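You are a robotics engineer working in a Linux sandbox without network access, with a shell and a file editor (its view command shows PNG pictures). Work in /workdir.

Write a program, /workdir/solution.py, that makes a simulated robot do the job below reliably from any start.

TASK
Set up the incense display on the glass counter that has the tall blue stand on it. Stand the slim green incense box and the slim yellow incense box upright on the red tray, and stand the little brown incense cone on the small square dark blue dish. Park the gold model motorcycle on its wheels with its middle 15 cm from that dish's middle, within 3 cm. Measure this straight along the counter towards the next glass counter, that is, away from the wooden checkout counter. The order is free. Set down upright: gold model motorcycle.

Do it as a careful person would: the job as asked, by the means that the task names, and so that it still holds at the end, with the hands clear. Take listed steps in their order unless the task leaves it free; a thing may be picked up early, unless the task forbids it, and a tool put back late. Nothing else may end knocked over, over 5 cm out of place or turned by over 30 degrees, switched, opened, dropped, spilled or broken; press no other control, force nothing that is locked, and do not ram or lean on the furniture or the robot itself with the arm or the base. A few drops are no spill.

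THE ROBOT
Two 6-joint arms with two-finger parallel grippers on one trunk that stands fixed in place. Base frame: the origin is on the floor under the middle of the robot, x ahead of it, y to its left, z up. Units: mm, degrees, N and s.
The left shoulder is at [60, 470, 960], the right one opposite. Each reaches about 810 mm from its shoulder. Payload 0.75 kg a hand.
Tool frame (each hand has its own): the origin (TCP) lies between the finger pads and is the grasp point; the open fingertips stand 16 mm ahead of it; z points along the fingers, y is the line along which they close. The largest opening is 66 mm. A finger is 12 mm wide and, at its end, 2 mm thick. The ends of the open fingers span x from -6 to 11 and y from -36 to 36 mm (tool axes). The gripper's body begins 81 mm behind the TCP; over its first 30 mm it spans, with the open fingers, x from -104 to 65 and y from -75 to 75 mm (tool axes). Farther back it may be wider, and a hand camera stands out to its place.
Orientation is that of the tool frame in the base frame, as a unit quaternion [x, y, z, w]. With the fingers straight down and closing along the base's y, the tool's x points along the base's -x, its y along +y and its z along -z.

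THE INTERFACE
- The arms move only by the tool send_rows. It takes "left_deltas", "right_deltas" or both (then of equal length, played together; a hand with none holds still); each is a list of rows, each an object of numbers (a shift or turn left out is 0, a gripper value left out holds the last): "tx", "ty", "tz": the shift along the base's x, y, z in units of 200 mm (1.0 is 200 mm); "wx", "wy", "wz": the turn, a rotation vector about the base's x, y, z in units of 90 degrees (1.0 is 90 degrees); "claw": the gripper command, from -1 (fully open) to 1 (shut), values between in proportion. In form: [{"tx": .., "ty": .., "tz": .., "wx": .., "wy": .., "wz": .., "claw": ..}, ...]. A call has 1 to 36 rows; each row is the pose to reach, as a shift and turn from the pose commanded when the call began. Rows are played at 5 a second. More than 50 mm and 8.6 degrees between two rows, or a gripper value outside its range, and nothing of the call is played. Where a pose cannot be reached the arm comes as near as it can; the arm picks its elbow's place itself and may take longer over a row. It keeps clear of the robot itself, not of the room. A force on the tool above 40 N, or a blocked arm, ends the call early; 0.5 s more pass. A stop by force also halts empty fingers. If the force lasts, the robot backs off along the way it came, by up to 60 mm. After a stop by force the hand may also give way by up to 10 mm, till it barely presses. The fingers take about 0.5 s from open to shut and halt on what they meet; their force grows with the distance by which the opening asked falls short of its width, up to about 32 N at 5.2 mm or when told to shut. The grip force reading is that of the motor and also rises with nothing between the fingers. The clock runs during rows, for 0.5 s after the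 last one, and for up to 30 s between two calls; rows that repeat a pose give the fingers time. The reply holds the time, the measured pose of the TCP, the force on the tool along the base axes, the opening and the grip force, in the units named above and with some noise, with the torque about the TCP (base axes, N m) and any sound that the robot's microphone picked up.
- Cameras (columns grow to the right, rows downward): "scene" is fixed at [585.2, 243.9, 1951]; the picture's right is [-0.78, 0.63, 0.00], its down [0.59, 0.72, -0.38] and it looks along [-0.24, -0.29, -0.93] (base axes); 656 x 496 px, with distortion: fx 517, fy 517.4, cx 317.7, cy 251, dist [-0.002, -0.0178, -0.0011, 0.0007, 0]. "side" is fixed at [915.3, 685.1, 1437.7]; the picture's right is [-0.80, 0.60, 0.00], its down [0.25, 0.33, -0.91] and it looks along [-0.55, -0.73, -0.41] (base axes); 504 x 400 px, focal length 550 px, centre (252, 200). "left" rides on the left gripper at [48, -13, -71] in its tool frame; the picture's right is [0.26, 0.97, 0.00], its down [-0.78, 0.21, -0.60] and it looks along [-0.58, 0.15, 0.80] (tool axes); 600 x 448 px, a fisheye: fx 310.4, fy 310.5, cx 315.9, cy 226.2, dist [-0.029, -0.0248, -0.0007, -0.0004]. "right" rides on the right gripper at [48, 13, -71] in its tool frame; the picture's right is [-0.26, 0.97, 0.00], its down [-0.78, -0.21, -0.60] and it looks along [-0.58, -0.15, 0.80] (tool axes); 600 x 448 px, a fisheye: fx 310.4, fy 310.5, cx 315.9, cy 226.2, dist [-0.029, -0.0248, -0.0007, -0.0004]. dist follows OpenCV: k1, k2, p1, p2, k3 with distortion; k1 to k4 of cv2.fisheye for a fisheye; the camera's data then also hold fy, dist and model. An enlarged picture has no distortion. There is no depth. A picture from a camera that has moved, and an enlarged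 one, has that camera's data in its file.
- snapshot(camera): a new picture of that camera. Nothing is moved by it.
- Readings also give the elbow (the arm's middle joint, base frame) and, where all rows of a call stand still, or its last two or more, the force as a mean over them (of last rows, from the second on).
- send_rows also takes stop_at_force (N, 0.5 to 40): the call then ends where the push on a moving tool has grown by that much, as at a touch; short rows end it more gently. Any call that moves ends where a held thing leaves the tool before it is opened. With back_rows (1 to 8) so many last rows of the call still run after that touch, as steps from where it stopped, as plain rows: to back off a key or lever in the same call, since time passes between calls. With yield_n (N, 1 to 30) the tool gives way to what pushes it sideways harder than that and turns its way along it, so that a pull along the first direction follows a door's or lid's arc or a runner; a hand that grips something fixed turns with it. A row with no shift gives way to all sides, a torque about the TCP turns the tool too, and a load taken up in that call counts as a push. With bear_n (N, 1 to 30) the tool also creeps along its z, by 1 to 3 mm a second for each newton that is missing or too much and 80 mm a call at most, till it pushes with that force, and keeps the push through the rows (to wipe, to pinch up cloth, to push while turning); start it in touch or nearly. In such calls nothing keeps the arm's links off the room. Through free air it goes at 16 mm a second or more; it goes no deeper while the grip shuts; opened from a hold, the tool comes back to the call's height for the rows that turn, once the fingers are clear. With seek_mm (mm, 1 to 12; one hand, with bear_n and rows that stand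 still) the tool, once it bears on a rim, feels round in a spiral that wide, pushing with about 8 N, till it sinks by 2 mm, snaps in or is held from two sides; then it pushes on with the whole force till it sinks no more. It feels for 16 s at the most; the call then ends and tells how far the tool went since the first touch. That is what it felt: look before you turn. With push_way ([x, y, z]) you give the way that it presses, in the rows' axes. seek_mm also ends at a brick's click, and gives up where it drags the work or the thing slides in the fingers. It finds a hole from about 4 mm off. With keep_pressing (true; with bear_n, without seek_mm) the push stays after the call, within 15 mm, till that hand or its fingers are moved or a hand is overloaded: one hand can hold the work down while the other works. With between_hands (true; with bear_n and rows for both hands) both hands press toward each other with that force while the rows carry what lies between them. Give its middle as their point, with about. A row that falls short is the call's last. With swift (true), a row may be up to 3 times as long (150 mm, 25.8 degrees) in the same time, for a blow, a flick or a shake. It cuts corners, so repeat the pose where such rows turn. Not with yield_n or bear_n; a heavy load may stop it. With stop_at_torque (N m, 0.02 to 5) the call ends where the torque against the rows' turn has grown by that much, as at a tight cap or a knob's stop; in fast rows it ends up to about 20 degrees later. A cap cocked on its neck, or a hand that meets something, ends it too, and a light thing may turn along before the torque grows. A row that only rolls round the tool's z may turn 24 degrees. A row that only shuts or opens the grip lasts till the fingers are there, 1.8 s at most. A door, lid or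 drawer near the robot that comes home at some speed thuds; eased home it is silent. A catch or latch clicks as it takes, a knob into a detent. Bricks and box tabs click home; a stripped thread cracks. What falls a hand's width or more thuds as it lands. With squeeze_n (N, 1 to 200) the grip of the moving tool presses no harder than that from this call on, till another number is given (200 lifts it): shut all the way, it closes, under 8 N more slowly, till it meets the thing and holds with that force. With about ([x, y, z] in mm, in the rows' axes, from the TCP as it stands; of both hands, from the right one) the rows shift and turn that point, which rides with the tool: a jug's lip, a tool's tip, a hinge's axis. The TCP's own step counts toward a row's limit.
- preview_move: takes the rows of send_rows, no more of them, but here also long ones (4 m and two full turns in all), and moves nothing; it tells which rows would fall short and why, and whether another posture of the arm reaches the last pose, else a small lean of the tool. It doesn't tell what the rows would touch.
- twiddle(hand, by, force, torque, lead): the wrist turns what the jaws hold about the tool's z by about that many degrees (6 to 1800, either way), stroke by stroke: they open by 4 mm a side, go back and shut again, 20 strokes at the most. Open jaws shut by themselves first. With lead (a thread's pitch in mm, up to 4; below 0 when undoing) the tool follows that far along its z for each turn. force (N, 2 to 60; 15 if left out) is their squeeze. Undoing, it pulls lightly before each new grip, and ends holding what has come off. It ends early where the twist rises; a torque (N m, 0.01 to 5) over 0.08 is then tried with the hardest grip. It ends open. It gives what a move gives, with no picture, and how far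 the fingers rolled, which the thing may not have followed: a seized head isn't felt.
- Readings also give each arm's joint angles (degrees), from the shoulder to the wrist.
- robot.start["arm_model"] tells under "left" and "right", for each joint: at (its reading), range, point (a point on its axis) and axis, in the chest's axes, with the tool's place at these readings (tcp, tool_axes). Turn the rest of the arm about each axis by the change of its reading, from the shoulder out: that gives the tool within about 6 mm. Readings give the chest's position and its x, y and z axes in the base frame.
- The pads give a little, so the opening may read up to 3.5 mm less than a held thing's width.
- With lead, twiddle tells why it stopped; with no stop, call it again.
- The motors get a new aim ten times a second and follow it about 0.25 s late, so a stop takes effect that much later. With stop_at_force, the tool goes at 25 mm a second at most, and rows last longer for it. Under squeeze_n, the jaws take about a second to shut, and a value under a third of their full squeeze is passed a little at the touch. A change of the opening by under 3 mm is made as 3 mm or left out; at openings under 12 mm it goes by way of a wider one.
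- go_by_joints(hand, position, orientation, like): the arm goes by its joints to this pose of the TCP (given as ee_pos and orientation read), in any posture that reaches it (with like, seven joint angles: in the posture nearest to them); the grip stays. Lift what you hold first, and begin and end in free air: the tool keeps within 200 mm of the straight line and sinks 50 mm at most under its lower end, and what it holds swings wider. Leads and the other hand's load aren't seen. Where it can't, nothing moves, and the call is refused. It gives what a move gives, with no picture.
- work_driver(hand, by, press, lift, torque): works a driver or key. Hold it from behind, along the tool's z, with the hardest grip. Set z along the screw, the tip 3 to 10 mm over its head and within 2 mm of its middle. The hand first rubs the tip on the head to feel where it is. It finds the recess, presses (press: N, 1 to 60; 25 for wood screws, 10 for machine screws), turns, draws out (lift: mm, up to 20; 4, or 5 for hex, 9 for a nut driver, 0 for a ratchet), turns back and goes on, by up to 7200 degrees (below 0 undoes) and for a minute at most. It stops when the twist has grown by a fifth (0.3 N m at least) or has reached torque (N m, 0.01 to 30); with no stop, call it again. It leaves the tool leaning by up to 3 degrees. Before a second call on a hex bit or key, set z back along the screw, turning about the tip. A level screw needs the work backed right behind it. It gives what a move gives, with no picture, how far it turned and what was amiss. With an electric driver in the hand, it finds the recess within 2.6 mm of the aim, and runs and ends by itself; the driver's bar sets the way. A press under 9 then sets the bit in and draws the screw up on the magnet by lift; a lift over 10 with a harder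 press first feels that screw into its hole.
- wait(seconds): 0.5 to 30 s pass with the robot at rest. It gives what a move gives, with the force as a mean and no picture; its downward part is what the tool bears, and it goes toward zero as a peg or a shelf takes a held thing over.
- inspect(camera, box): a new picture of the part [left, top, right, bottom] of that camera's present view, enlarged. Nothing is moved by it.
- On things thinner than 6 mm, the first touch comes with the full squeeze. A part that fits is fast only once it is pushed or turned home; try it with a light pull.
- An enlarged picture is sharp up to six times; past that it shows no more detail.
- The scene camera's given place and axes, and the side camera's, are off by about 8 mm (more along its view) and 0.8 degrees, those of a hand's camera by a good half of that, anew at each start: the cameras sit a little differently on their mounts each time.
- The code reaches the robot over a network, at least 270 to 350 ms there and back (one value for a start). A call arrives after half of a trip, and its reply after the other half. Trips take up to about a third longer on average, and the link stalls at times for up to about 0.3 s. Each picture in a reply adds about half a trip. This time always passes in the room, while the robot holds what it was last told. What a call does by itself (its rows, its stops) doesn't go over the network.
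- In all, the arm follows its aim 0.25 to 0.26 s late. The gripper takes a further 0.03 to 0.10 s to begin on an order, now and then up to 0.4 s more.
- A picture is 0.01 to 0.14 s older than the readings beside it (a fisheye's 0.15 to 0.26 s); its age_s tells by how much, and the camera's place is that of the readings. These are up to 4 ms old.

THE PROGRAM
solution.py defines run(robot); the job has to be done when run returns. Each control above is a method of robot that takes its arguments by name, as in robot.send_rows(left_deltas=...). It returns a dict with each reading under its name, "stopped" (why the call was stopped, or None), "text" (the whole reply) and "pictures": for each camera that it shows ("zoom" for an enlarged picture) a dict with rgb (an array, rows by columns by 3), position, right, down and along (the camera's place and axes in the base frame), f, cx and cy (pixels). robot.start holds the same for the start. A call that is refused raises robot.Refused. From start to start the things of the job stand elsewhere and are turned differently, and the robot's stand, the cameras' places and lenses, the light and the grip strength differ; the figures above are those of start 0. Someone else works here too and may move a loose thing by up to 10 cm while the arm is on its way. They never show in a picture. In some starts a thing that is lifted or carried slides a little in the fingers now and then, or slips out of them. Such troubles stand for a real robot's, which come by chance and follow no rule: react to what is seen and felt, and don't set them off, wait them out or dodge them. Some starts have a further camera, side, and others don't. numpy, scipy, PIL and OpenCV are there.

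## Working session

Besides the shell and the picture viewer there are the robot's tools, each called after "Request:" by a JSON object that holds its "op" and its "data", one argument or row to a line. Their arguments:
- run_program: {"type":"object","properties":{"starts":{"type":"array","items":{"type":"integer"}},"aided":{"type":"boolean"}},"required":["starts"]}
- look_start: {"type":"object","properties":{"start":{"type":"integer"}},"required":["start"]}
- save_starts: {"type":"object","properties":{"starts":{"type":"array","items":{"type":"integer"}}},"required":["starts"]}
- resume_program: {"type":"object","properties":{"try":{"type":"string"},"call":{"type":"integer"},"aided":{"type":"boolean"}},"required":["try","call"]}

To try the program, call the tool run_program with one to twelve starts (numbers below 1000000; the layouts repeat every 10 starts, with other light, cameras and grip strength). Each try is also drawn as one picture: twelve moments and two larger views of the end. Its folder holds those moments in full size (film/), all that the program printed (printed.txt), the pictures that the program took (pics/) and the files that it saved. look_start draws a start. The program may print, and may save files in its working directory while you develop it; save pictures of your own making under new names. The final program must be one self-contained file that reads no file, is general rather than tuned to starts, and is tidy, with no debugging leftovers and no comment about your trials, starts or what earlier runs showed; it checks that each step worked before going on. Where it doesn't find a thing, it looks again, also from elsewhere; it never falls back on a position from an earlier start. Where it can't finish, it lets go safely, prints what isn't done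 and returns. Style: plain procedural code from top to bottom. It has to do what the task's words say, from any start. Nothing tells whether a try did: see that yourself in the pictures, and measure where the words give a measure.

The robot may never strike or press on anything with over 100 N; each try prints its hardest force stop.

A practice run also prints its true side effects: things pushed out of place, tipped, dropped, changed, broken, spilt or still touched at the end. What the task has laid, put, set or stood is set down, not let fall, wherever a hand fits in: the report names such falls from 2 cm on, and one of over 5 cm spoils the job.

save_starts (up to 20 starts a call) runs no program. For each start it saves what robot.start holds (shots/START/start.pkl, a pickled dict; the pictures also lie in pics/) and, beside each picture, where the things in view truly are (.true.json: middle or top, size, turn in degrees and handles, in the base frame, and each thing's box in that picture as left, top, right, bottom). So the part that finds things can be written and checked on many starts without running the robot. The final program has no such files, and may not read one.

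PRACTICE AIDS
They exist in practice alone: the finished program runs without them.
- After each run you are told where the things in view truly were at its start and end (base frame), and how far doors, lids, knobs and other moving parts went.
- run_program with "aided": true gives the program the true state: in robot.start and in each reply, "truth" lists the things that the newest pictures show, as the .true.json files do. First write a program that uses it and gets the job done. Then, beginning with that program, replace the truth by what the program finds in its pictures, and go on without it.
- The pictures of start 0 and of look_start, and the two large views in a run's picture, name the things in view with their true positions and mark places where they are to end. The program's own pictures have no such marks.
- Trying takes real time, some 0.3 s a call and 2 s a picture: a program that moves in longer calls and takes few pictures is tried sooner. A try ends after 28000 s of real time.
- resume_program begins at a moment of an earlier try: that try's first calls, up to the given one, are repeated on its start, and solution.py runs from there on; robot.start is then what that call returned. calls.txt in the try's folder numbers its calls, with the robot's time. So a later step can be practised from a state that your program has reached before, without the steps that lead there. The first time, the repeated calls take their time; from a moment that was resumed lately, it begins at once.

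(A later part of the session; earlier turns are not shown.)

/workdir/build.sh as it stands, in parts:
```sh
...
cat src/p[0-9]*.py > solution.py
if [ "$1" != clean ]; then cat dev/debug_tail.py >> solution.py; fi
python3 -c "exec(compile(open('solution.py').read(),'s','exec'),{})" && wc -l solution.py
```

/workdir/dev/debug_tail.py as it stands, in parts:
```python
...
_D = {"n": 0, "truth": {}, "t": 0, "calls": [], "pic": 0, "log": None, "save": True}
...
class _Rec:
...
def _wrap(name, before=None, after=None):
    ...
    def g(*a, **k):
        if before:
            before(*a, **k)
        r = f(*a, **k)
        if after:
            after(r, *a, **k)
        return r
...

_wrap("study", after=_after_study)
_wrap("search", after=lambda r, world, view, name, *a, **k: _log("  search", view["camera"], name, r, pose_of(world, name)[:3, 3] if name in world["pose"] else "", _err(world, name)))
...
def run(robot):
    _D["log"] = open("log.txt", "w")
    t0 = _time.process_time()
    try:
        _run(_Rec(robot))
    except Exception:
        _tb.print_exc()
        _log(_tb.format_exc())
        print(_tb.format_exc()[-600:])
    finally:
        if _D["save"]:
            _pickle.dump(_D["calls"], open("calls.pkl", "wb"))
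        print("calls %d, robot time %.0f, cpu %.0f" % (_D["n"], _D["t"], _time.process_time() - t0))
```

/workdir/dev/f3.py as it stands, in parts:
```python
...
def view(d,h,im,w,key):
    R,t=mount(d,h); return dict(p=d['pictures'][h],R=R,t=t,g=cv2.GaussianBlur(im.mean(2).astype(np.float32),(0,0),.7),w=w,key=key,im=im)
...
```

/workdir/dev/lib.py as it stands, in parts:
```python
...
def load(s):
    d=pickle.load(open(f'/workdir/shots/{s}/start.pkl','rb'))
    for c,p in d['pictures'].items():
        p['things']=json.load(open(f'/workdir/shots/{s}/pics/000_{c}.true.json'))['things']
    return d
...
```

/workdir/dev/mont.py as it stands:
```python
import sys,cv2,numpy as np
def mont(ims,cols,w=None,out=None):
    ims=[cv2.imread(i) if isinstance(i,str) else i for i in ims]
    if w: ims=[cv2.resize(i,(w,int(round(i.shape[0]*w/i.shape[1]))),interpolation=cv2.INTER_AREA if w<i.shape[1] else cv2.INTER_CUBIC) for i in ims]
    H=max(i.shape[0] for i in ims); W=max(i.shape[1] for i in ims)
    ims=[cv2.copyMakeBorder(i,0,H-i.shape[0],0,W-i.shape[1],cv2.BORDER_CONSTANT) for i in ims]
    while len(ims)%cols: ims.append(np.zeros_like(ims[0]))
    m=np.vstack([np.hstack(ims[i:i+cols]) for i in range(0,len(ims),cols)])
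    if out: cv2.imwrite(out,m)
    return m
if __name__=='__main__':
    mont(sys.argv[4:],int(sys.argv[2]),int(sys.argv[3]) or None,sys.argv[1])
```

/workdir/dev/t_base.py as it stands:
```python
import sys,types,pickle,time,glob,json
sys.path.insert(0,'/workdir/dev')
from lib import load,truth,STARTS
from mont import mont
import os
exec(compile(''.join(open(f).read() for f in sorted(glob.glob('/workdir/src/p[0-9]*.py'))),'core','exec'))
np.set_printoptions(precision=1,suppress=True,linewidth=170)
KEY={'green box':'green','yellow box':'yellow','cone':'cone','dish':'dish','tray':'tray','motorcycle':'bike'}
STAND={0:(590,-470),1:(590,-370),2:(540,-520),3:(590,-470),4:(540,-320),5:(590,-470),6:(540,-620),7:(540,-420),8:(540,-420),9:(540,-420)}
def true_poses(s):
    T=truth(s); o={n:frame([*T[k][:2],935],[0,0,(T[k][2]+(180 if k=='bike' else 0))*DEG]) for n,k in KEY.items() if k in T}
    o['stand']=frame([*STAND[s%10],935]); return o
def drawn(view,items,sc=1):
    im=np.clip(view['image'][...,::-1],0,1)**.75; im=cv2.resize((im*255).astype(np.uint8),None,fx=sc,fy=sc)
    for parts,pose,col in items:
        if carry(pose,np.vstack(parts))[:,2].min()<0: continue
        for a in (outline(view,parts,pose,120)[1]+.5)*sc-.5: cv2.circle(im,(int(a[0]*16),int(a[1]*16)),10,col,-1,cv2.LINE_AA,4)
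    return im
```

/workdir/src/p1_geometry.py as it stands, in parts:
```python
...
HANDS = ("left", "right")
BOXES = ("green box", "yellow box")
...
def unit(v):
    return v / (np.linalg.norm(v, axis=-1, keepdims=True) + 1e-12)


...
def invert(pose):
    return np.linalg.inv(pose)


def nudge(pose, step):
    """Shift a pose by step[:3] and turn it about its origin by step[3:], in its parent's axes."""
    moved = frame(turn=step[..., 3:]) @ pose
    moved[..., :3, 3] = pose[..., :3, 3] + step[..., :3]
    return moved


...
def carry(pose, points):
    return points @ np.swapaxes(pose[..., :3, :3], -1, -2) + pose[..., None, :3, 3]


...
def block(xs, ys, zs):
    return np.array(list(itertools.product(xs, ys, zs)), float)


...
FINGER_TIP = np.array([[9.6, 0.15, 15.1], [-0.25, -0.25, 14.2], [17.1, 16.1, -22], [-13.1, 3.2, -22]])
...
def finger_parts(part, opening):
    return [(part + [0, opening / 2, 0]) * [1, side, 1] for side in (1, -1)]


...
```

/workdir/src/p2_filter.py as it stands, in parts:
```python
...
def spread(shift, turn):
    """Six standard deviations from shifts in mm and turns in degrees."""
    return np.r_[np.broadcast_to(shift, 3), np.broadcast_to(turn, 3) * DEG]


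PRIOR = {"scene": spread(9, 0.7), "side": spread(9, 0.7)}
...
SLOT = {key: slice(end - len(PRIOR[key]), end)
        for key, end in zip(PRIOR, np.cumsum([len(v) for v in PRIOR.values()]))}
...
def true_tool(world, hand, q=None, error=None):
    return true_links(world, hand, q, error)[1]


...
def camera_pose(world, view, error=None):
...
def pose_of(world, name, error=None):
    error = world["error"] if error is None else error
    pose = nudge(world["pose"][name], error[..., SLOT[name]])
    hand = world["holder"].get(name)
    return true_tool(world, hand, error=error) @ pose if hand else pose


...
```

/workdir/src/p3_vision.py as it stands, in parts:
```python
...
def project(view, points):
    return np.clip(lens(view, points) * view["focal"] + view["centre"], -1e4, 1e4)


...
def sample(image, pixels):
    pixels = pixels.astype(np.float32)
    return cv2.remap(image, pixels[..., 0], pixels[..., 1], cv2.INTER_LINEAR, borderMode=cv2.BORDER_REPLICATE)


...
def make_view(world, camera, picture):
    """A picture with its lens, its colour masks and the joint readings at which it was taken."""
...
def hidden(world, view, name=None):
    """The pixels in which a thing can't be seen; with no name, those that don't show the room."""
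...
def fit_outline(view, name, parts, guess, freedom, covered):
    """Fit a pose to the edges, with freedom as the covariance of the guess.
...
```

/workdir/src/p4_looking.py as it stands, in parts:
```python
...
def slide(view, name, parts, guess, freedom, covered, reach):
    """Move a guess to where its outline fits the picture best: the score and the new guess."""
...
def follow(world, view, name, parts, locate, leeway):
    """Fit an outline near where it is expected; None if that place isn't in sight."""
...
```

View /workdir/v/m.png

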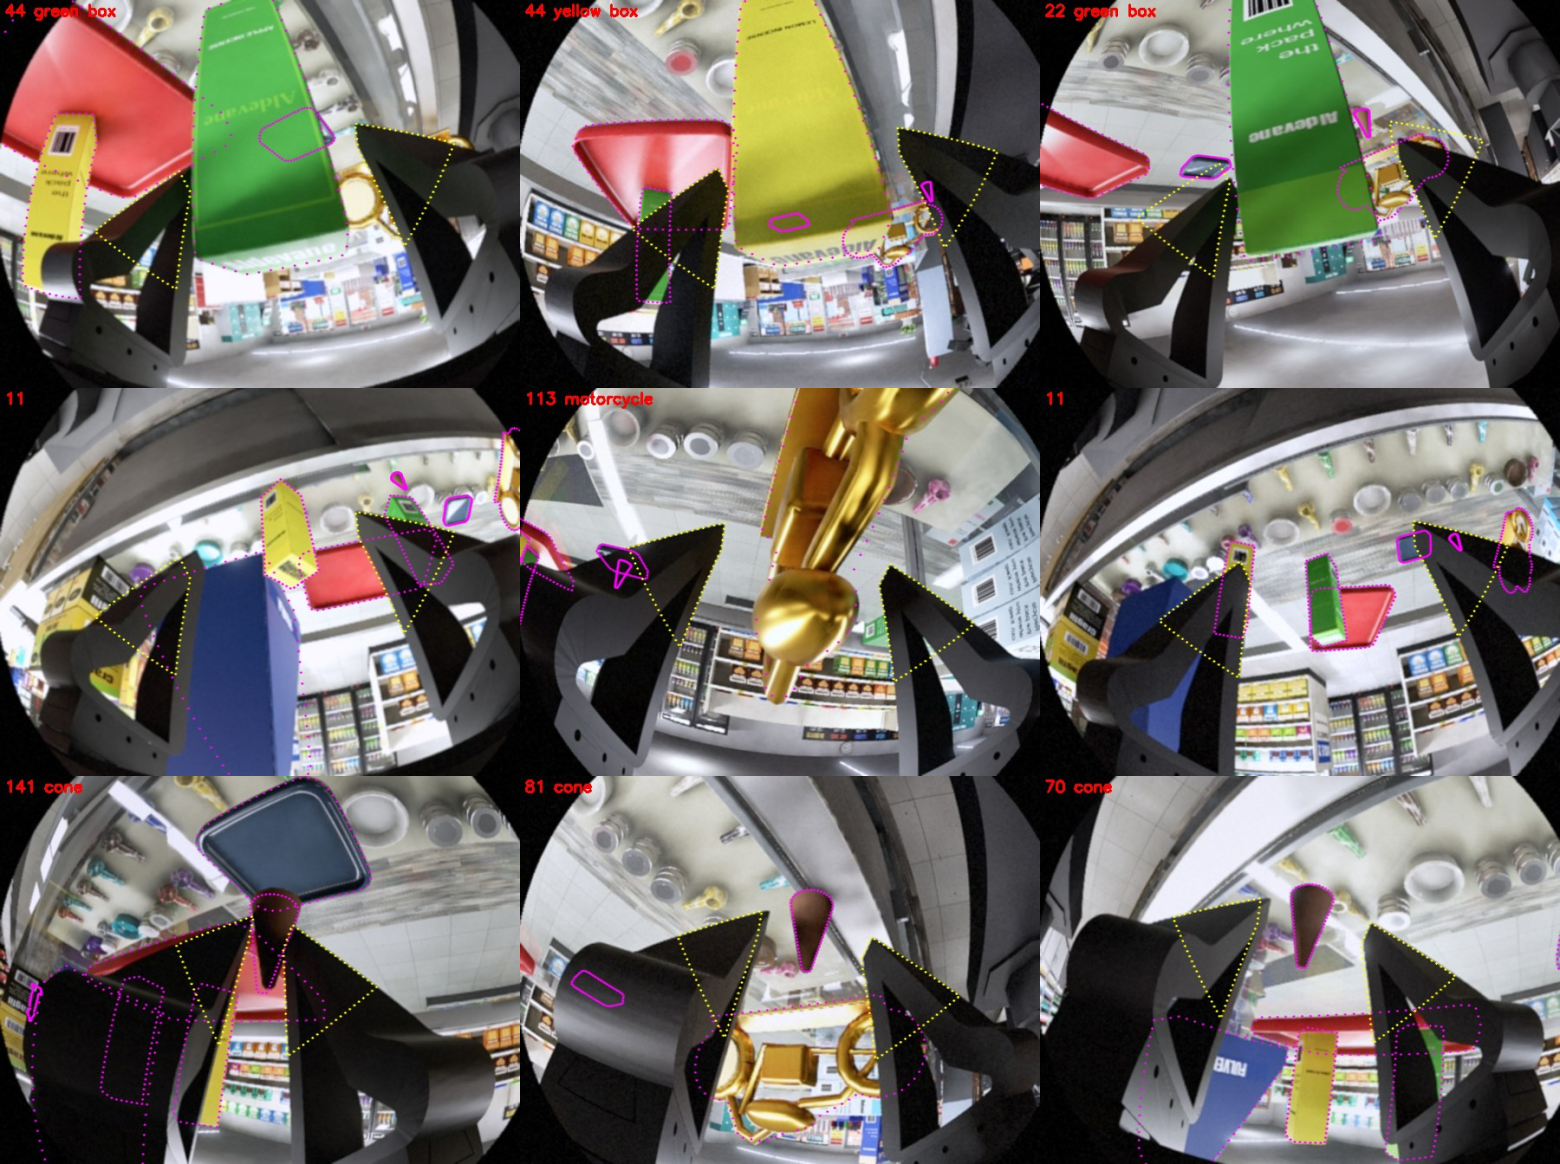

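```bash
cd /workdir && python3 - <<'EOF'
p='dev/debug_tail.py'; s=open(p).read()
s=s.replace('''_wrap("study", after=_after_study)''','''def _before_study(world, view, last=None):
    import copy
    _D.setdefault("studies", []).append(dict(n=_D["n"], camera=view["camera"], last=last, truth=_D["truth"],
                                             world=copy.deepcopy({k: v for k, v in world.items() if k != "robot"})))


_wrap("study", before=_before_study, after=_after_study)''')
s=s.replace('''            _pickle.dump(_D["calls"], open("calls.pkl", "wb"))
''','''            _pickle.dump(_D["calls"], open("calls.pkl", "wb"))
        _pickle.dump(_D.get("studies"), open("studies.pkl", "wb"))
''')
open(p,'w').write(s)
EOF
cat > dev/replay.py <<'EOF'
"""replay.py RUN... : run the present src against the recorded replies (in the run's folder)"""
import sys,os,pickle,glob,cv2
def unpack(r):
    r=dict(r)
    if r.get('pictures'): r['pictures']={c:dict(p,rgb=cv2.imdecode(p['rgb'],1)) for c,p in r['pictures'].items()}
    return r
class Fake:
    class Refused(Exception): pass
    def __init__(s,calls): s.calls=calls; s.i=0; s.start=unpack(calls[0][2])
    def __getattr__(s,k):
        def f(**kw):
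            s.i+=1; m,a,r=s.calls[s.i]
            assert m==k and a.get('camera')==kw.get('camera'),('diverged',s.i,m,k)
            return unpack(r)
        return f
if __name__=='__main__':
    for run in sys.argv[1:]:
        src=''.join(open(f).read() for f in sorted(glob.glob('/workdir/src/p[0-9]*.py')))+open('/workdir/dev/debug_tail.py').read()
        os.chdir('/workdir/runs/'+run); g={}; exec(compile(src,'s','exec'),g); g['_D']['save']=False
        g['run'](Fake(pickle.load(open('calls.pkl','rb'))))
EOF
(OMP_NUM_THREADS=1 python3 dev/replay.py 008_start0 009_start1 009_start2 009_start3 009_start4 | grep calls) & (OMP_NUM_THREADS=1 python3 dev/replay.py 009_start5 009_start6 009_start7 009_start8 009_start9 | grep calls); wait; du -sh runs/009_start1; for s in 1 2 3 4 5 6 7 8 9; do echo $s R $(grep -o "right fingers.*" runs/009_start$s/log.txt | cut -c15- | head -9) L $(grep -o "left fingers.*" runs/009_start$s/log.txt | cut -c14- | head -9); done; grep -E "^ *(8[0-8]) .* cone " runs/009_start2/log.txt; grep -E "exactly left" runs/009_start2/log.txt | sed -n 4,6p
```

```text
calls 115, robot time 231, cpu 20
calls 152, robot time 324, cpu 30
calls 136, robot time 278, cpu 23
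calls 169, robot time 331, cpu 35
calls 121, robot time 258, cpu 22
calls 142, robot time 317, cpu 27
calls 171, robot time 368, cpu 44
calls 111, robot time 230, cpu 18
calls 119, robot time 240, cpu 23
calls 118, robot time 243, cpu 20
79M	runs/009_start1
1 R 0.84 0.72 0.77 0.67 0.77 0.80 0.79 0.74 0.89 L 0.95 0.96 0.96 0.94 0.89 0.88
2 R 0.97 0.99 0.97 0.97 0.89 0.95 0.96 0.92 0.84 L 0.86 0.83 0.75 0.81 0.87 0.85 0.81 0.85 0.85
3 R 0.86 0.73 0.80 0.89 0.92 0.97 0.98 0.94 0.95 L 0.98 0.88 0.86 0.71 0.90 0.94 0.99 0.88 0.93
4 R 0.55 0.61 0.47 0.51 0.67 0.69 0.71 0.67 0.79 L 0.96 0.94 0.97 1.00 0.97 0.97 1.00
5 R 0.67 0.59 0.76 0.94 0.40 0.70 0.86 L 0.90 0.82 0.85 0.86 0.84 0.85 0.81 0.68 0.71
6 R 0.92 0.91 0.97 0.89 0.97 0.87 0.97 0.87 0.99 L 0.46 0.91 1.00 1.00 1.00 1.00 1.00 1.00 1.00
7 R 0.39 0.64 0.89 0.89 0.85 0.86 0.95 L 0.94 0.94 0.90 1.00 0.97 0.96 0.99
8 R 0.62 0.74 0.97 1.00 0.70 0.74 0.98 0.29 0.28 L 0.98 0.99 1.00 0.97 0.96 0.93 0.97
9 R 0.32 0.89 0.81 0.92 0.77 0.87 0.93 L 0.96 0.93 0.97 0.97 0.98 0.97 1.00 1.00
  81  164.9       cone        seen    m1.00 v1.00 e[2.5 1.2 0.6] y0 t0/0 
  88  183.3       cone        seen    m0.98 v1.00 e[5.3 4.4 0. ] y0 t0/0 
  88  183.3 PLAN 0.6 left cone hold [ 0.3 -0.2 -0.9]
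  92  193.1   exactly left [ 265.3  149.8 1004.2] miss [ 0.9 -1.2  0.7 -0.4 -0.1  0.3]
  95  197.7   exactly left [279.9 142.1 967.8] miss [ 1.6 -1.4 -0.8 -0.2 -0.   0. ]
  97  199.8   exactly left [283.6 140.1 958.7] miss [ 1.  -0.3  0.7 -0.1  0.2  0. ]
```

```bash
cd /workdir && cat > dev/rec.py <<'EOF'
from t_base import *
from replay import unpack
import copy
def records(run,cams=None):
    calls=pickle.load(open(f'/workdir/runs/{run}/calls.pkl','rb'))
    for r in pickle.load(open(f'/workdir/runs/{run}/studies.pkl','rb')):
        if cams and r['camera'] not in cams: continue
        pics=unpack(calls[r['n']][2])['pictures']
        r['picture']=pics.get(r['camera'],pics.get('zoom')); r['run']=run
        yield r
def view_of(r): return make_view(r['world'],r['camera'],r['picture'])
def runs(*pre): return sorted([d for d in os.listdir('/workdir/runs') if d[:3] in pre],key=lambda d:(d[:3],int(d[9:])))
EOF
cat > dev/u1.py <<'EOF'
from rec import *
ims=[]
for run in runs('008','009'):
    out={h:[] for h in HANDS}
    for r in records(run,HANDS):
        w=r['world']; h=r['camera']
        if w['opening'][h]<25 or h in w['holder'].values() or len(out[h])>7: continue
        v=view_of(r); s=SLOT[h+' mount']; w['error'][s]=0; w['covariance'][s]=0; w['covariance'][:,s]=0; w['covariance'][s,s]=np.diag(PRIOR[h+' mount']**2)
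        parts=finger_parts(FINGER_TIP,w['opening'][h]); loc=lambda e:true_tool(w,h,v['joints'],e)
        f=follow(w,v,'fingers',parts,loc,spread(1,.2))
        tip=carry(w['mount'][h]@f['pose'],np.array([[4.7,0,15]]))[0]-[4.7,0,15]
        out[h].append('%.2f(%4.1f %4.1f %4.1f)'%(f['match'],*tip))
        if f['match']<.7 and len(ims)<12: ims.append(drawn(v,[(parts,f['pose'],(0,255,255))])[100:330,120:540])
    for h in HANDS: print(run[-1],h[0],*out[h])
mont(ims,4,None,'/workdir/v/m.png')
EOF
python3 dev/u1.py
```

```text
0 l 0.95( 2.9 -4.2 -1.0) 0.95( 2.9 -4.2 -1.0) 0.96( 2.9 -4.2 -1.0) 0.97( 2.9 -4.1 -0.9) 0.95( 2.9 -4.2 -1.0) 0.96( 2.9 -4.2 -1.1) 1.00( 2.8 -4.2 -1.0)
0 r 0.60(-1.9 -1.6  1.8) 0.61(-3.3 -0.8  5.7) 0.65(-3.2 -0.9  5.5) 0.85(-3.2 -0.9  5.5) 0.86(-3.4 -0.9  5.8) 0.76(-1.1  2.2 -1.2) 0.95(-3.2 -1.0  5.4)
1 l 0.95( 0.9 -4.3 -3.2) 0.97( 0.9 -4.4 -3.2) 0.95( 0.9 -4.3 -3.2) 0.98( 0.9 -4.3 -3.2) 0.90( 0.9 -4.3 -3.2) 0.89( 0.3 -3.6 -1.3)
1 r 0.84( 0.4 -0.2 -3.0) 0.61( 0.5  0.1 -0.4) 0.64( 0.5 -0.1 -1.8) 0.56(-0.5  4.6 -1.4) 0.85(-1.6  5.2  2.1) 0.83(-1.6  5.2  2.2) 0.81(-1.9  1.0  3.3) 0.86(-1.6  5.2  2.1)
2 l 0.86( 1.4  5.2 -2.1) 0.83( 1.5  5.2 -2.3) 0.79( 1.4  5.2 -1.9) 0.83( 0.9  7.0  0.5) 0.88( 1.5  5.2 -2.2) 0.86( 1.4  5.2 -2.2) 0.81( 1.1  6.8 -0.1) 0.88( 1.4  5.2 -2.1)
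2 r 0.97(-1.8  7.1 -2.1) 0.97(-1.8  7.1 -2.2) 0.95(-1.8  7.1 -2.3) 0.94(-1.7  7.1 -2.4) 0.97(-1.7  7.1 -2.2) 0.97(-1.8  7.0 -2.2) 0.97(-1.8  7.1 -2.2) 0.89(-1.8  7.1 -2.0)
3 l 0.98(-1.8  3.8 -3.2) 0.86(-1.8  3.7 -3.3) 0.86(-1.7  3.8 -3.2) 0.75(-1.9  3.7 -2.6) 0.84(-1.8  3.7 -3.0) 0.91(-1.8  3.8 -3.1) 0.97(-1.8  3.7 -3.2) 0.81(-1.8  3.7 -3.1)
3 r 0.86( 3.0 -2.9  4.0) 0.73( 2.9 -2.8  4.2) 0.78( 3.0 -2.8  4.0) 0.87( 3.0 -2.8  4.2) 0.98( 3.0 -2.9  4.1) 0.98( 3.0 -2.8  4.1) 0.99( 3.0 -2.8  4.0) 0.96( 3.0 -2.9  4.1)
4 l 0.96( 0.4 -3.8 -1.0) 0.94( 0.4 -3.8 -1.0) 0.99( 0.4 -3.8 -1.1) 0.98( 0.6 -3.9 -1.3) 0.97( 0.4 -3.8 -1.0) 0.97( 0.4 -3.8 -1.1) 0.98( 0.5 -3.8 -1.3)
4 r 0.55(-2.7 -1.0 -0.7) 0.55(-2.7 -1.1 -0.5) 0.45(-2.6 -1.1 -0.8) 0.50(-2.8 -1.0 -0.3) 0.70(-2.6 -1.0 -0.9) 0.73(-2.7 -1.1 -0.7) 0.75(-2.6 -1.0 -0.9) 0.70(-2.6 -1.1 -0.9)
5 l 0.90( 2.8 -2.8  2.0) 0.86( 2.8 -2.8  2.0) 0.89( 2.8 -2.8  2.0) 0.86( 0.6  0.4  9.4) 0.87( 2.8 -2.8  2.0) 0.89( 2.7 -2.8  2.0) 0.84( 0.6  0.4  9.4) 0.83( 0.5  0.4  9.4)
5 r 0.67(-2.6  1.4  2.1) 0.56(-2.5  1.4  2.2) 0.74(-2.5  1.4  1.8) 0.93(-2.5  1.4  1.9) 0.35(-1.0  0.9 -0.0) 0.62(-2.5  1.5  2.5) 0.80(-2.5  1.4  2.1)
6 l 0.46( 7.5  4.5  5.0) 0.45( 7.4  4.6  5.1) 0.45( 7.4  4.6  5.1) 0.45( 7.5  4.5  4.9) 0.88(11.4 -7.8 -1.4) 0.45( 7.4  4.6  5.1) 0.46( 7.4  4.6  5.2) 0.44( 6.8  5.4  6.7)
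6 r 0.92(-5.7  6.8 -0.3) 0.79(-5.6  6.8 -0.1) 0.92(-5.6  6.7 -0.3) 0.78(-5.6  6.7 -0.2) 0.92(-5.7  6.8 -0.2) 0.78(-5.6  6.8 -0.0) 0.92(-5.6  6.8 -0.3) 0.78(-5.6  6.7 -0.1)
7 l 0.94( 2.8 -0.2 -3.4) 0.94( 2.8 -0.3 -3.2) 0.90( 2.7 -0.2 -3.3) 0.98( 2.9 -0.2 -3.5) 0.99( 2.7 -0.2 -3.2) 0.97( 2.8 -0.2 -3.3) 0.99( 2.8 -0.2 -3.4)
7 r 0.39(-1.7  2.9 -3.2) 0.65(-1.2  2.5 -4.5) 0.91(-1.1  2.5 -4.9) 0.94(-1.0  2.5 -5.1) 0.69(-2.7  0.2 -0.6) 0.85(-1.1  2.3 -4.8) 0.94(-1.1  2.4 -5.0)
8 l 0.98(-0.2 -2.2  6.0) 0.99(-0.2 -2.2  5.9) 1.00(-0.2 -2.1  5.9) 0.99(-0.0 -2.2  5.7) 0.97(-0.2 -2.2  6.1) 0.94(-0.2 -2.2  6.0) 0.94(-0.1 -2.2  5.6)
8 r 0.62( 0.3 -1.7  2.8) 0.93(-6.6  0.5  2.3) 0.94(-6.7  0.4  2.5) 1.00(-6.5  0.4  2.2) 0.91(-6.7  0.5  2.4) 0.94(-6.7  0.5  2.4) 0.99(-6.6  0.4  2.3) 0.63(-1.8 -1.4 -7.0)
9 l 0.96(-0.1  1.1  5.2) 0.92(-0.1  1.1  5.2) 0.96(-0.1  1.1  5.2) 0.98(-0.1  1.1  5.2) 0.98( 0.1  1.0  4.8) 0.98(-0.1  1.1  5.0) 1.00(-0.1  1.1  5.0) 1.00(-0.1  1.1  5.2)
9 r 0.32(-3.5  7.0  4.0) 0.74(-2.3  2.2 -2.3) 0.76(-2.3  2.5 -2.5) 0.88(-1.0  4.0 -5.9) 0.77(-1.2  4.0 -5.5) 0.85(-1.0  4.0 -5.6) 0.96(-1.1  4.0 -5.8)
```

View /workdir/v/m.png

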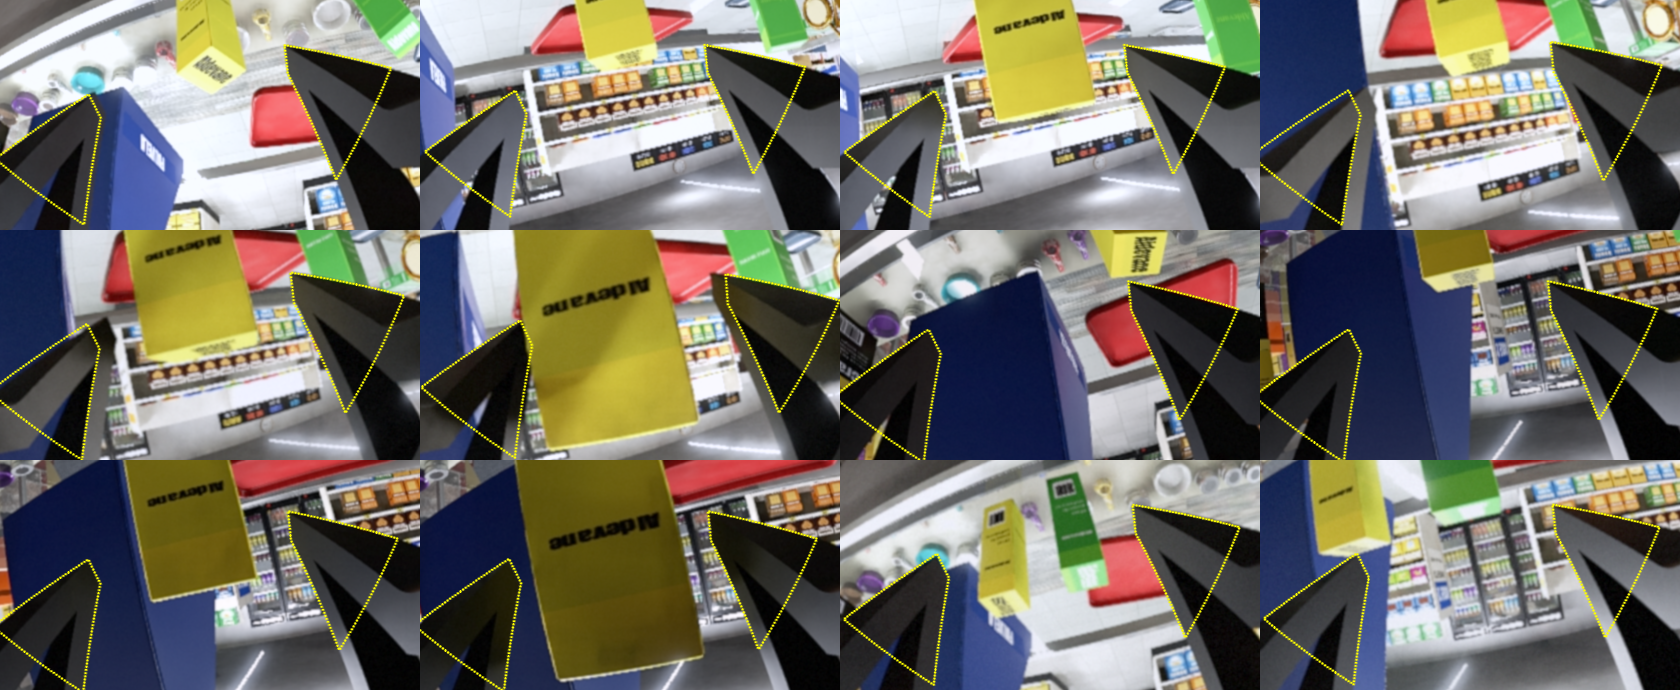

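```bash
cd /workdir && cat > dev/u2.py <<'EOF'
from rec import *
def calib(w,h,v,images):
    mean=np.mean(images,0)
    v=dict(v,image=mean,mask={'fingers':-5*mean.max(2)})
    parts=finger_parts(FINGER_TIP,66); guess=invert(w['mount'][h]); covered=hidden(w,v,'fingers')
    freedom=np.diag(spread(4,.45)**2); lever=np.eye(6); p=guess[:3,3]; lever[:3,3:]=-np.cross(np.eye(3),p).T*-1
    ray=unit(carry(guess,FINGER_TIP[:1])[0])
    best=[]
    for d in np.arange(-12,13,3):
        best.append(slide(v,'fingers',parts,nudge(guess,np.r_[d*ray,0,0,0]),freedom,covered,40))
    fits=[fit_outline(v,'fingers',parts,g,freedom,covered) for s,g in sorted(best,key=lambda a:-a[0])[:3]]
    f=max(fits,key=lambda f:f['match'])
    tip=carry(w['mount'][h]@f['pose'],np.array([[4.7,0,15]]))[0]-[4.7,0,15]
    return '%.2f(%4.1f %4.1f %4.1f)'%(f['match'],*tip),drawn(v,[(parts,f['pose'],(0,255,255))])[100:330,100:520]
ims=[]
for run in runs('008','009'):
    st=unpack(pickle.load(open(f'/workdir/runs/{run}/calls.pkl','rb'))[0][2])
    R=list(records(run,HANDS))
    for h in HANDS:
        rs=[r for r in R if r['camera']==h and r['world']['opening'][h]>65]; w=rs[0]['world']
        vs=[view_of(r) for r in rs]; I=[make_view(w,h,st['pictures'][h])['image']]+[v['image'] for v in vs]
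        o=[calib(w,h,vs[0],I[a:b]) for a,b in ((0,1),(1,2),(0,2),(0,3),(0,4),(0,99))]
        print(run[-1],h[0],*[a for a,b in o])
        if run[-1] in '2459': ims+=[o[2][1]]
mont(ims,4,None,'/workdir/v/m.png')
EOF
python3 dev/u2.py
```

```text
0 l 0.97( 2.9 -4.2 -1.1) 0.97( 2.9 -4.2 -1.0) 0.99( 2.9 -4.2 -1.1) 1.00( 2.9 -4.2 -1.1) 1.00( 2.9 -4.2 -1.1) 0.99( 2.8 -4.2 -1.0)
0 r 0.99(-3.2 -0.9  5.6) 0.71(-3.2 -0.9  5.4) 0.97(-3.3 -0.9  5.6) 0.99(-3.2 -0.9  5.5) 0.96(-3.3 -0.9  5.6) 0.97(-3.3 -0.9  5.5)
1 l 0.97( 0.9 -4.4 -3.2) 0.95( 0.9 -4.3 -3.2) 0.98( 0.9 -4.3 -3.2) 0.97( 0.9 -4.4 -3.3) 0.98( 0.9 -4.4 -3.3) 0.98( 0.9 -4.4 -3.3)
1 r 0.92(-4.0  2.3  9.6) 0.76(-4.1  2.3  9.9) 0.96(-4.0  2.3  9.6) 0.86(-4.0  2.3  9.6) 0.81(-4.1  2.2  9.8) 0.95(-4.3  2.2 10.1)
2 l 0.92(-0.1  8.1  3.0) 0.89(-0.1  8.1  3.0) 0.93(-0.1  8.1  3.0) 0.93(-0.1  8.1  3.0) 0.93(-0.1  8.1  3.0) 0.93(-0.1  8.0  3.0)
2 r 0.94(-1.6  7.1 -2.2) 0.97(-1.7  7.1 -2.3) 0.97(-1.7  7.1 -2.3) 0.98(-1.7  7.1 -2.3) 0.98(-1.7  7.1 -2.3) 0.98(-1.7  7.1 -2.4)
3 l 1.00(-1.9  3.8 -3.1) 0.98(-1.9  3.8 -3.1) 1.00(-1.9  3.8 -3.2) 1.00(-1.9  3.8 -3.2) 1.00(-1.9  3.8 -3.1) 0.98(-1.9  3.8 -3.1)
3 r 0.66( 2.9 -2.9  4.6) 0.85( 3.0 -2.9  4.2) 0.92( 2.9 -2.9  4.4) 0.96( 2.9 -2.9  4.3) 0.90( 2.9 -2.9  4.2) 1.00( 2.9 -2.9  4.2)
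4 l 1.00( 0.4 -3.8 -1.2) 0.99( 0.4 -3.8 -1.0) 0.99( 0.4 -3.8 -1.1) 1.00( 0.4 -3.8 -1.1) 1.00( 0.4 -3.8 -1.0) 1.00( 0.4 -3.8 -0.9)
4 r 0.70(-2.6 -1.0 -0.8) 0.55(-2.8 -1.0 -0.4) 0.84(-2.6 -1.0 -0.8) 0.66(-2.6 -1.1 -0.8) 0.62(-2.7 -1.0 -0.5) 0.89(-2.6 -1.1 -0.9)
5 l 0.97( 0.5  0.4  9.4) 0.96( 0.5  0.4  9.5) 0.99( 0.5  0.4  9.4) 0.99( 0.5  0.4  9.4) 0.99( 0.5  0.4  9.4) 0.99( 0.5  0.4  9.5)
5 r 0.99(-2.6  1.4  2.3) 0.85(-2.6  1.3  2.4) 1.00(-2.6  1.3  2.3) 1.00(-2.6  1.3  2.3) 1.00(-2.6  1.4  2.2) 1.00(-2.6  1.4  2.2)
6 l 0.86(11.4 -7.8 -1.3) 0.89(11.3 -7.8 -1.3) 0.89(11.4 -7.8 -1.3) 0.89(11.4 -7.8 -1.3) 0.89(11.4 -7.8 -1.3) 0.89(11.4 -7.8 -1.3)
6 r 0.95(-5.7  6.7 -0.2) 0.92(-5.8  6.8  0.0) 0.95(-5.7  6.7 -0.1) 0.95(-5.8  6.8 -0.1) 0.95(-5.7  6.7 -0.1) 0.94(-5.7  6.7 -0.0)
7 l 0.96( 2.8 -0.2 -3.4) 0.94( 2.8 -0.2 -3.4) 0.99( 2.8 -0.2 -3.4) 0.99( 2.8 -0.2 -3.4) 0.99( 2.8 -0.2 -3.4) 0.99( 2.8 -0.2 -3.4)
7 r 0.96(-1.0  2.5 -5.1) 0.39(-0.3  2.1 -6.6) 0.96(-1.1  2.5 -5.1) 0.93(-1.1  2.5 -5.0) 0.93(-1.1  2.5 -5.0) 0.96(-1.1  2.5 -5.0)
8 l 1.00(-0.2 -2.2  6.0) 0.98(-0.3 -2.2  6.1) 1.00(-0.2 -2.2  6.0) 1.00(-0.2 -2.2  5.9) 1.00(-0.2 -2.2  5.9) 1.00(-0.2 -2.2  6.0)
8 r 1.00(-6.7  0.5  2.5) 0.61(-6.7  0.5  2.7) 1.00(-6.7  0.5  2.5) 1.00(-6.7  0.5  2.5) 1.00(-6.7  0.4  2.5) 1.00(-6.7  0.5  2.4)
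9 l 0.98(-0.1  1.1  5.2) 0.98(-0.1  1.1  5.3) 1.00(-0.1  1.1  5.2) 1.00(-0.1  1.1  5.3) 1.00(-0.1  1.1  5.3) 1.00(-0.1  1.1  5.2)
9 r 1.00(-1.1  4.0 -5.9) 0.38(-0.8  3.9 -6.4) 0.98(-1.1  4.0 -5.9) 0.98(-1.1  3.9 -5.9) 0.96(-1.1  4.0 -5.9) 0.98(-1.1  4.0 -5.8)
```

View /workdir/v/m.png

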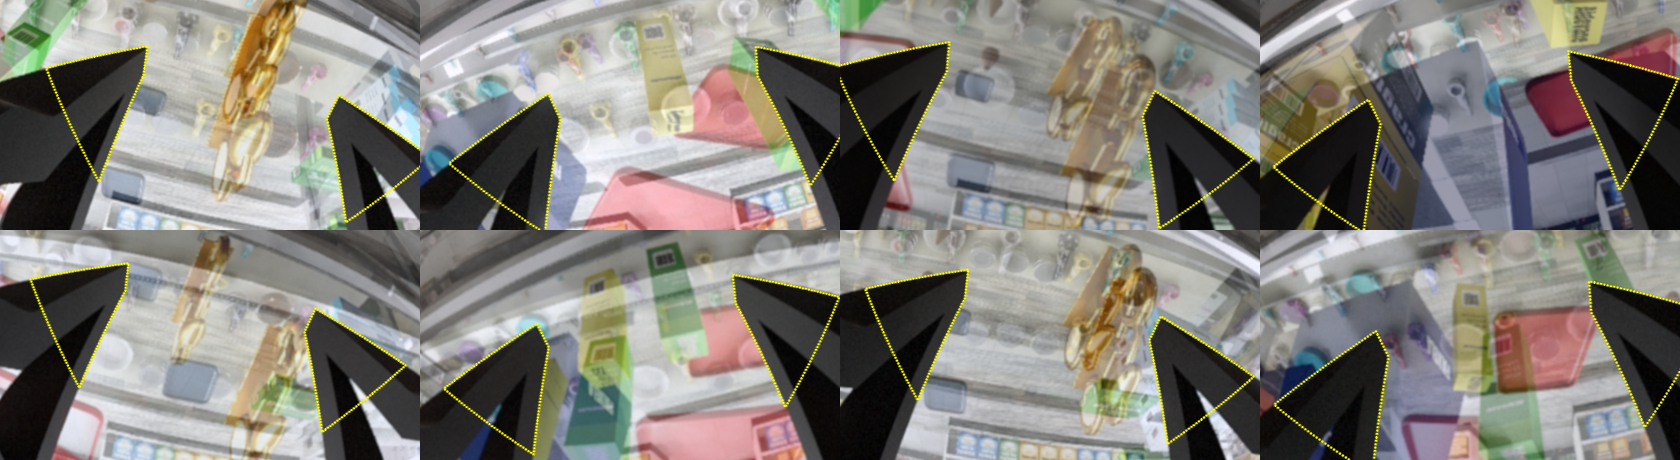

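```bash
cd /workdir && cat > dev/u3.py <<'EOF'
from rec import *
# colours of box tops and sides, cone, dish in hand views
S={}
for run in runs('008','009'):
    if run[-1] in '126': continue
    for r in records(run,HANDS+('scene',)):
        w=r['world']; v=view_of(r); eye=invert(camera_pose(w,v))
        hsv=cv2.cvtColor(v['image'],cv2.COLOR_RGB2HSV)
        for n in BOXES:
            if n not in w['pose'] or w['holder'][n] not in (None,r['camera']): continue
            P=eye@pose_of(w,n); top=carry(P,block((-14,14),(-14,0,14),[140]))
            if (P[:3,2]@unit(top.mean(0)))>-.15 or top[:,2].min()<40: continue
            px=project(v,top)
            if sample(hidden(w,v,n),px[None]).max()>0: continue
            S.setdefault((n,r['camera']=='scene'),[]).append(np.median(sample(hsv,px[None])[0],0))
np.set_printoptions(precision=2)
for k,a in S.items(): print(k,len(a)); print(np.percentile(a,[0,5,25,50,75,95,100],axis=0).T)
EOF
python3 dev/u3.py; grep -E "^ *(11[7-9]|12[0-2]) .*(cone|round|exactly)" runs/009_start1/log.txt; python3 - <<'EOF'
import pickle
for n,(m,k,r) in enumerate(pickle.load(open('/workdir/runs/009_start1/calls.pkl','rb'))):
    if r.get('pictures') and n>110:
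        print(n,k,[(t['name'][:9],t['centre'],t['yaw']) for t in r['truth'] if t['name'][:4] in('gold',) or t['name']=='incense cone'])
EOF
```

```text
('yellow box', False) 22
[[ 56.1   56.86  58.6   60.5   63.27 206.91 209.34]
 [  0.07   0.11   0.29   0.41   0.51   0.53   0.55]
 [  0.54   0.56   0.84   0.88   0.92   0.97   0.99]]
('green box', False) 18
[[112.2  115.28 120.33 122.14 125.47 173.12 220.17]
 [  0.08   0.11   0.22   0.29   0.36   0.45   0.5 ]
 [  0.43   0.45   0.76   0.81   0.87   0.96   0.97]]
('green box', True) 93
[[109.7  109.8  112.64 119.95 120.57 121.42 121.97]
 [  0.28   0.37   0.47   0.52   0.55   0.58   0.61]
 [  0.45   0.73   0.76   0.87   0.95   0.96   0.96]]
('yellow box', True) 91
[[55.57 56.21 58.82 59.42 59.75 63.68 64.  ]
 [ 0.04  0.41  0.54  0.58  0.6   0.65  0.67]
 [ 0.5   0.81  0.88  0.94  0.97  0.98  1.  ]]
 117  248.1       cone        seen    m1.00 v1.00 e[-0.7  4.5  0.1] y0 t0/0 
 117  248.1 PLAN 0.0 left cone hold [ 0.2 -0.2 -0.9]
 117  248.1 PICK_UP left cone
 118  254.9   round left [ 352.6  -11.9 1072.5] miss [-1.1 -2.3 -1.2 -0.1  0.2 -0.2] w66.0
 119  254.9       cone        seen    m1.00 v1.00 e[-0.9  4.5  0.1] y0 t0/0 
 120  254.9       cone        seen    m1.00 v1.00 e[-1.   4.4  0.1] y0 t0/0 
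 121  259.9   exactly left [ 367.3  -27.6 1006. ] miss [ 1.9  0.5  0.9 -0.2 -0.1  0.4]
 122  259.9       cone        missing m0.00 v1.00 e[21.  58.   0.1] y0 t0/0 
111 {'camera': 'right'} [('incense c', [378.0, -42.0, 951.0], -11.0), ('gold moto', [384.0, 212.0, 980.0], -180.0)]
117 {'camera': 'scene'} [('incense c', [378.0, -42.0, 951.0], -11.0), ('gold moto', [384.0, 212.0, 980.0], -180.0)]
119 {'camera': 'left'} [('incense c', [378.0, -42.0, 951.0], -11.0), ('gold moto', [384.0, 212.0, 980.0], -180.0)]
120 {'camera': 'scene'} [('incense c', [378.0, -42.0, 951.0], -11.0), ('gold moto', [384.0, 212.0, 980.0], -180.0)]
122 {'camera': 'left'} [('incense c', [356.0, -96.0, 951.0], -11.0), ('gold moto', [384.0, 212.0, 980.0], -180.0)]
126 {'camera': 'scene'} [('incense c', [356.0, -96.0, 951.0], -11.0), ('gold moto', [384.0, 212.0, 980.0], -180.0)]
127 {'camera': 'scene', 'box': [274, 292, 377, 369]} [('incense c', [356.0, -96.0, 951.0], -11.0), ('gold moto', [384.0, 212.0, 980.0], -180.0)]
129 {'camera': 'left'} [('incense c', [356.0, -96.0, 951.0], -11.0), ('gold moto', [384.0, 212.0, 980.0], -180.0)]
130 {'camera': 'scene'} [('incense c', [356.0, -96.0, 951.0], -11.0), ('gold moto', [384.0, 212.0, 980.0], -180.0)]
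132 {'camera': 'left'} [('incense c', [356.0, -96.0, 951.0], -11.0), ('gold moto', [384.0, 212.0, 980.0], -180.0)]
135 {'camera': 'left'} [('incense c', [356.0, -96.0, 951.0], -11.0), ('gold moto', [384.0, 212.0, 980.0], -180.0)]
139 {'camera': 'left'} [('incense c', [356.0, -95.0, 977.0], -10.0), ('gold moto', [384.0, 212.0, 980.0], -180.0)]
141 {'camera': 'left'} [('incense c', [466.0, 86.0, 984.0], 12.0), ('gold moto', [384.0, 212.0, 980.0], -180.0)]
142 {'camera': 'scene'} [('incense c', [466.0, 86.0, 984.0], 12.0), ('gold moto', [384.0, 212.0, 980.0], -180.0)]
145 {'camera': 'left'} [('incense c', [466.0, 89.0, 964.0], 13.0), ('gold moto', [384.0, 212.0, 980.0], -180.0)]
152 {'camera': 'scene'} [('incense c', [465.0, 89.0, 955.0], 16.0), ('gold moto', [381.0, 224.0, 980.0], -174.0)]
```

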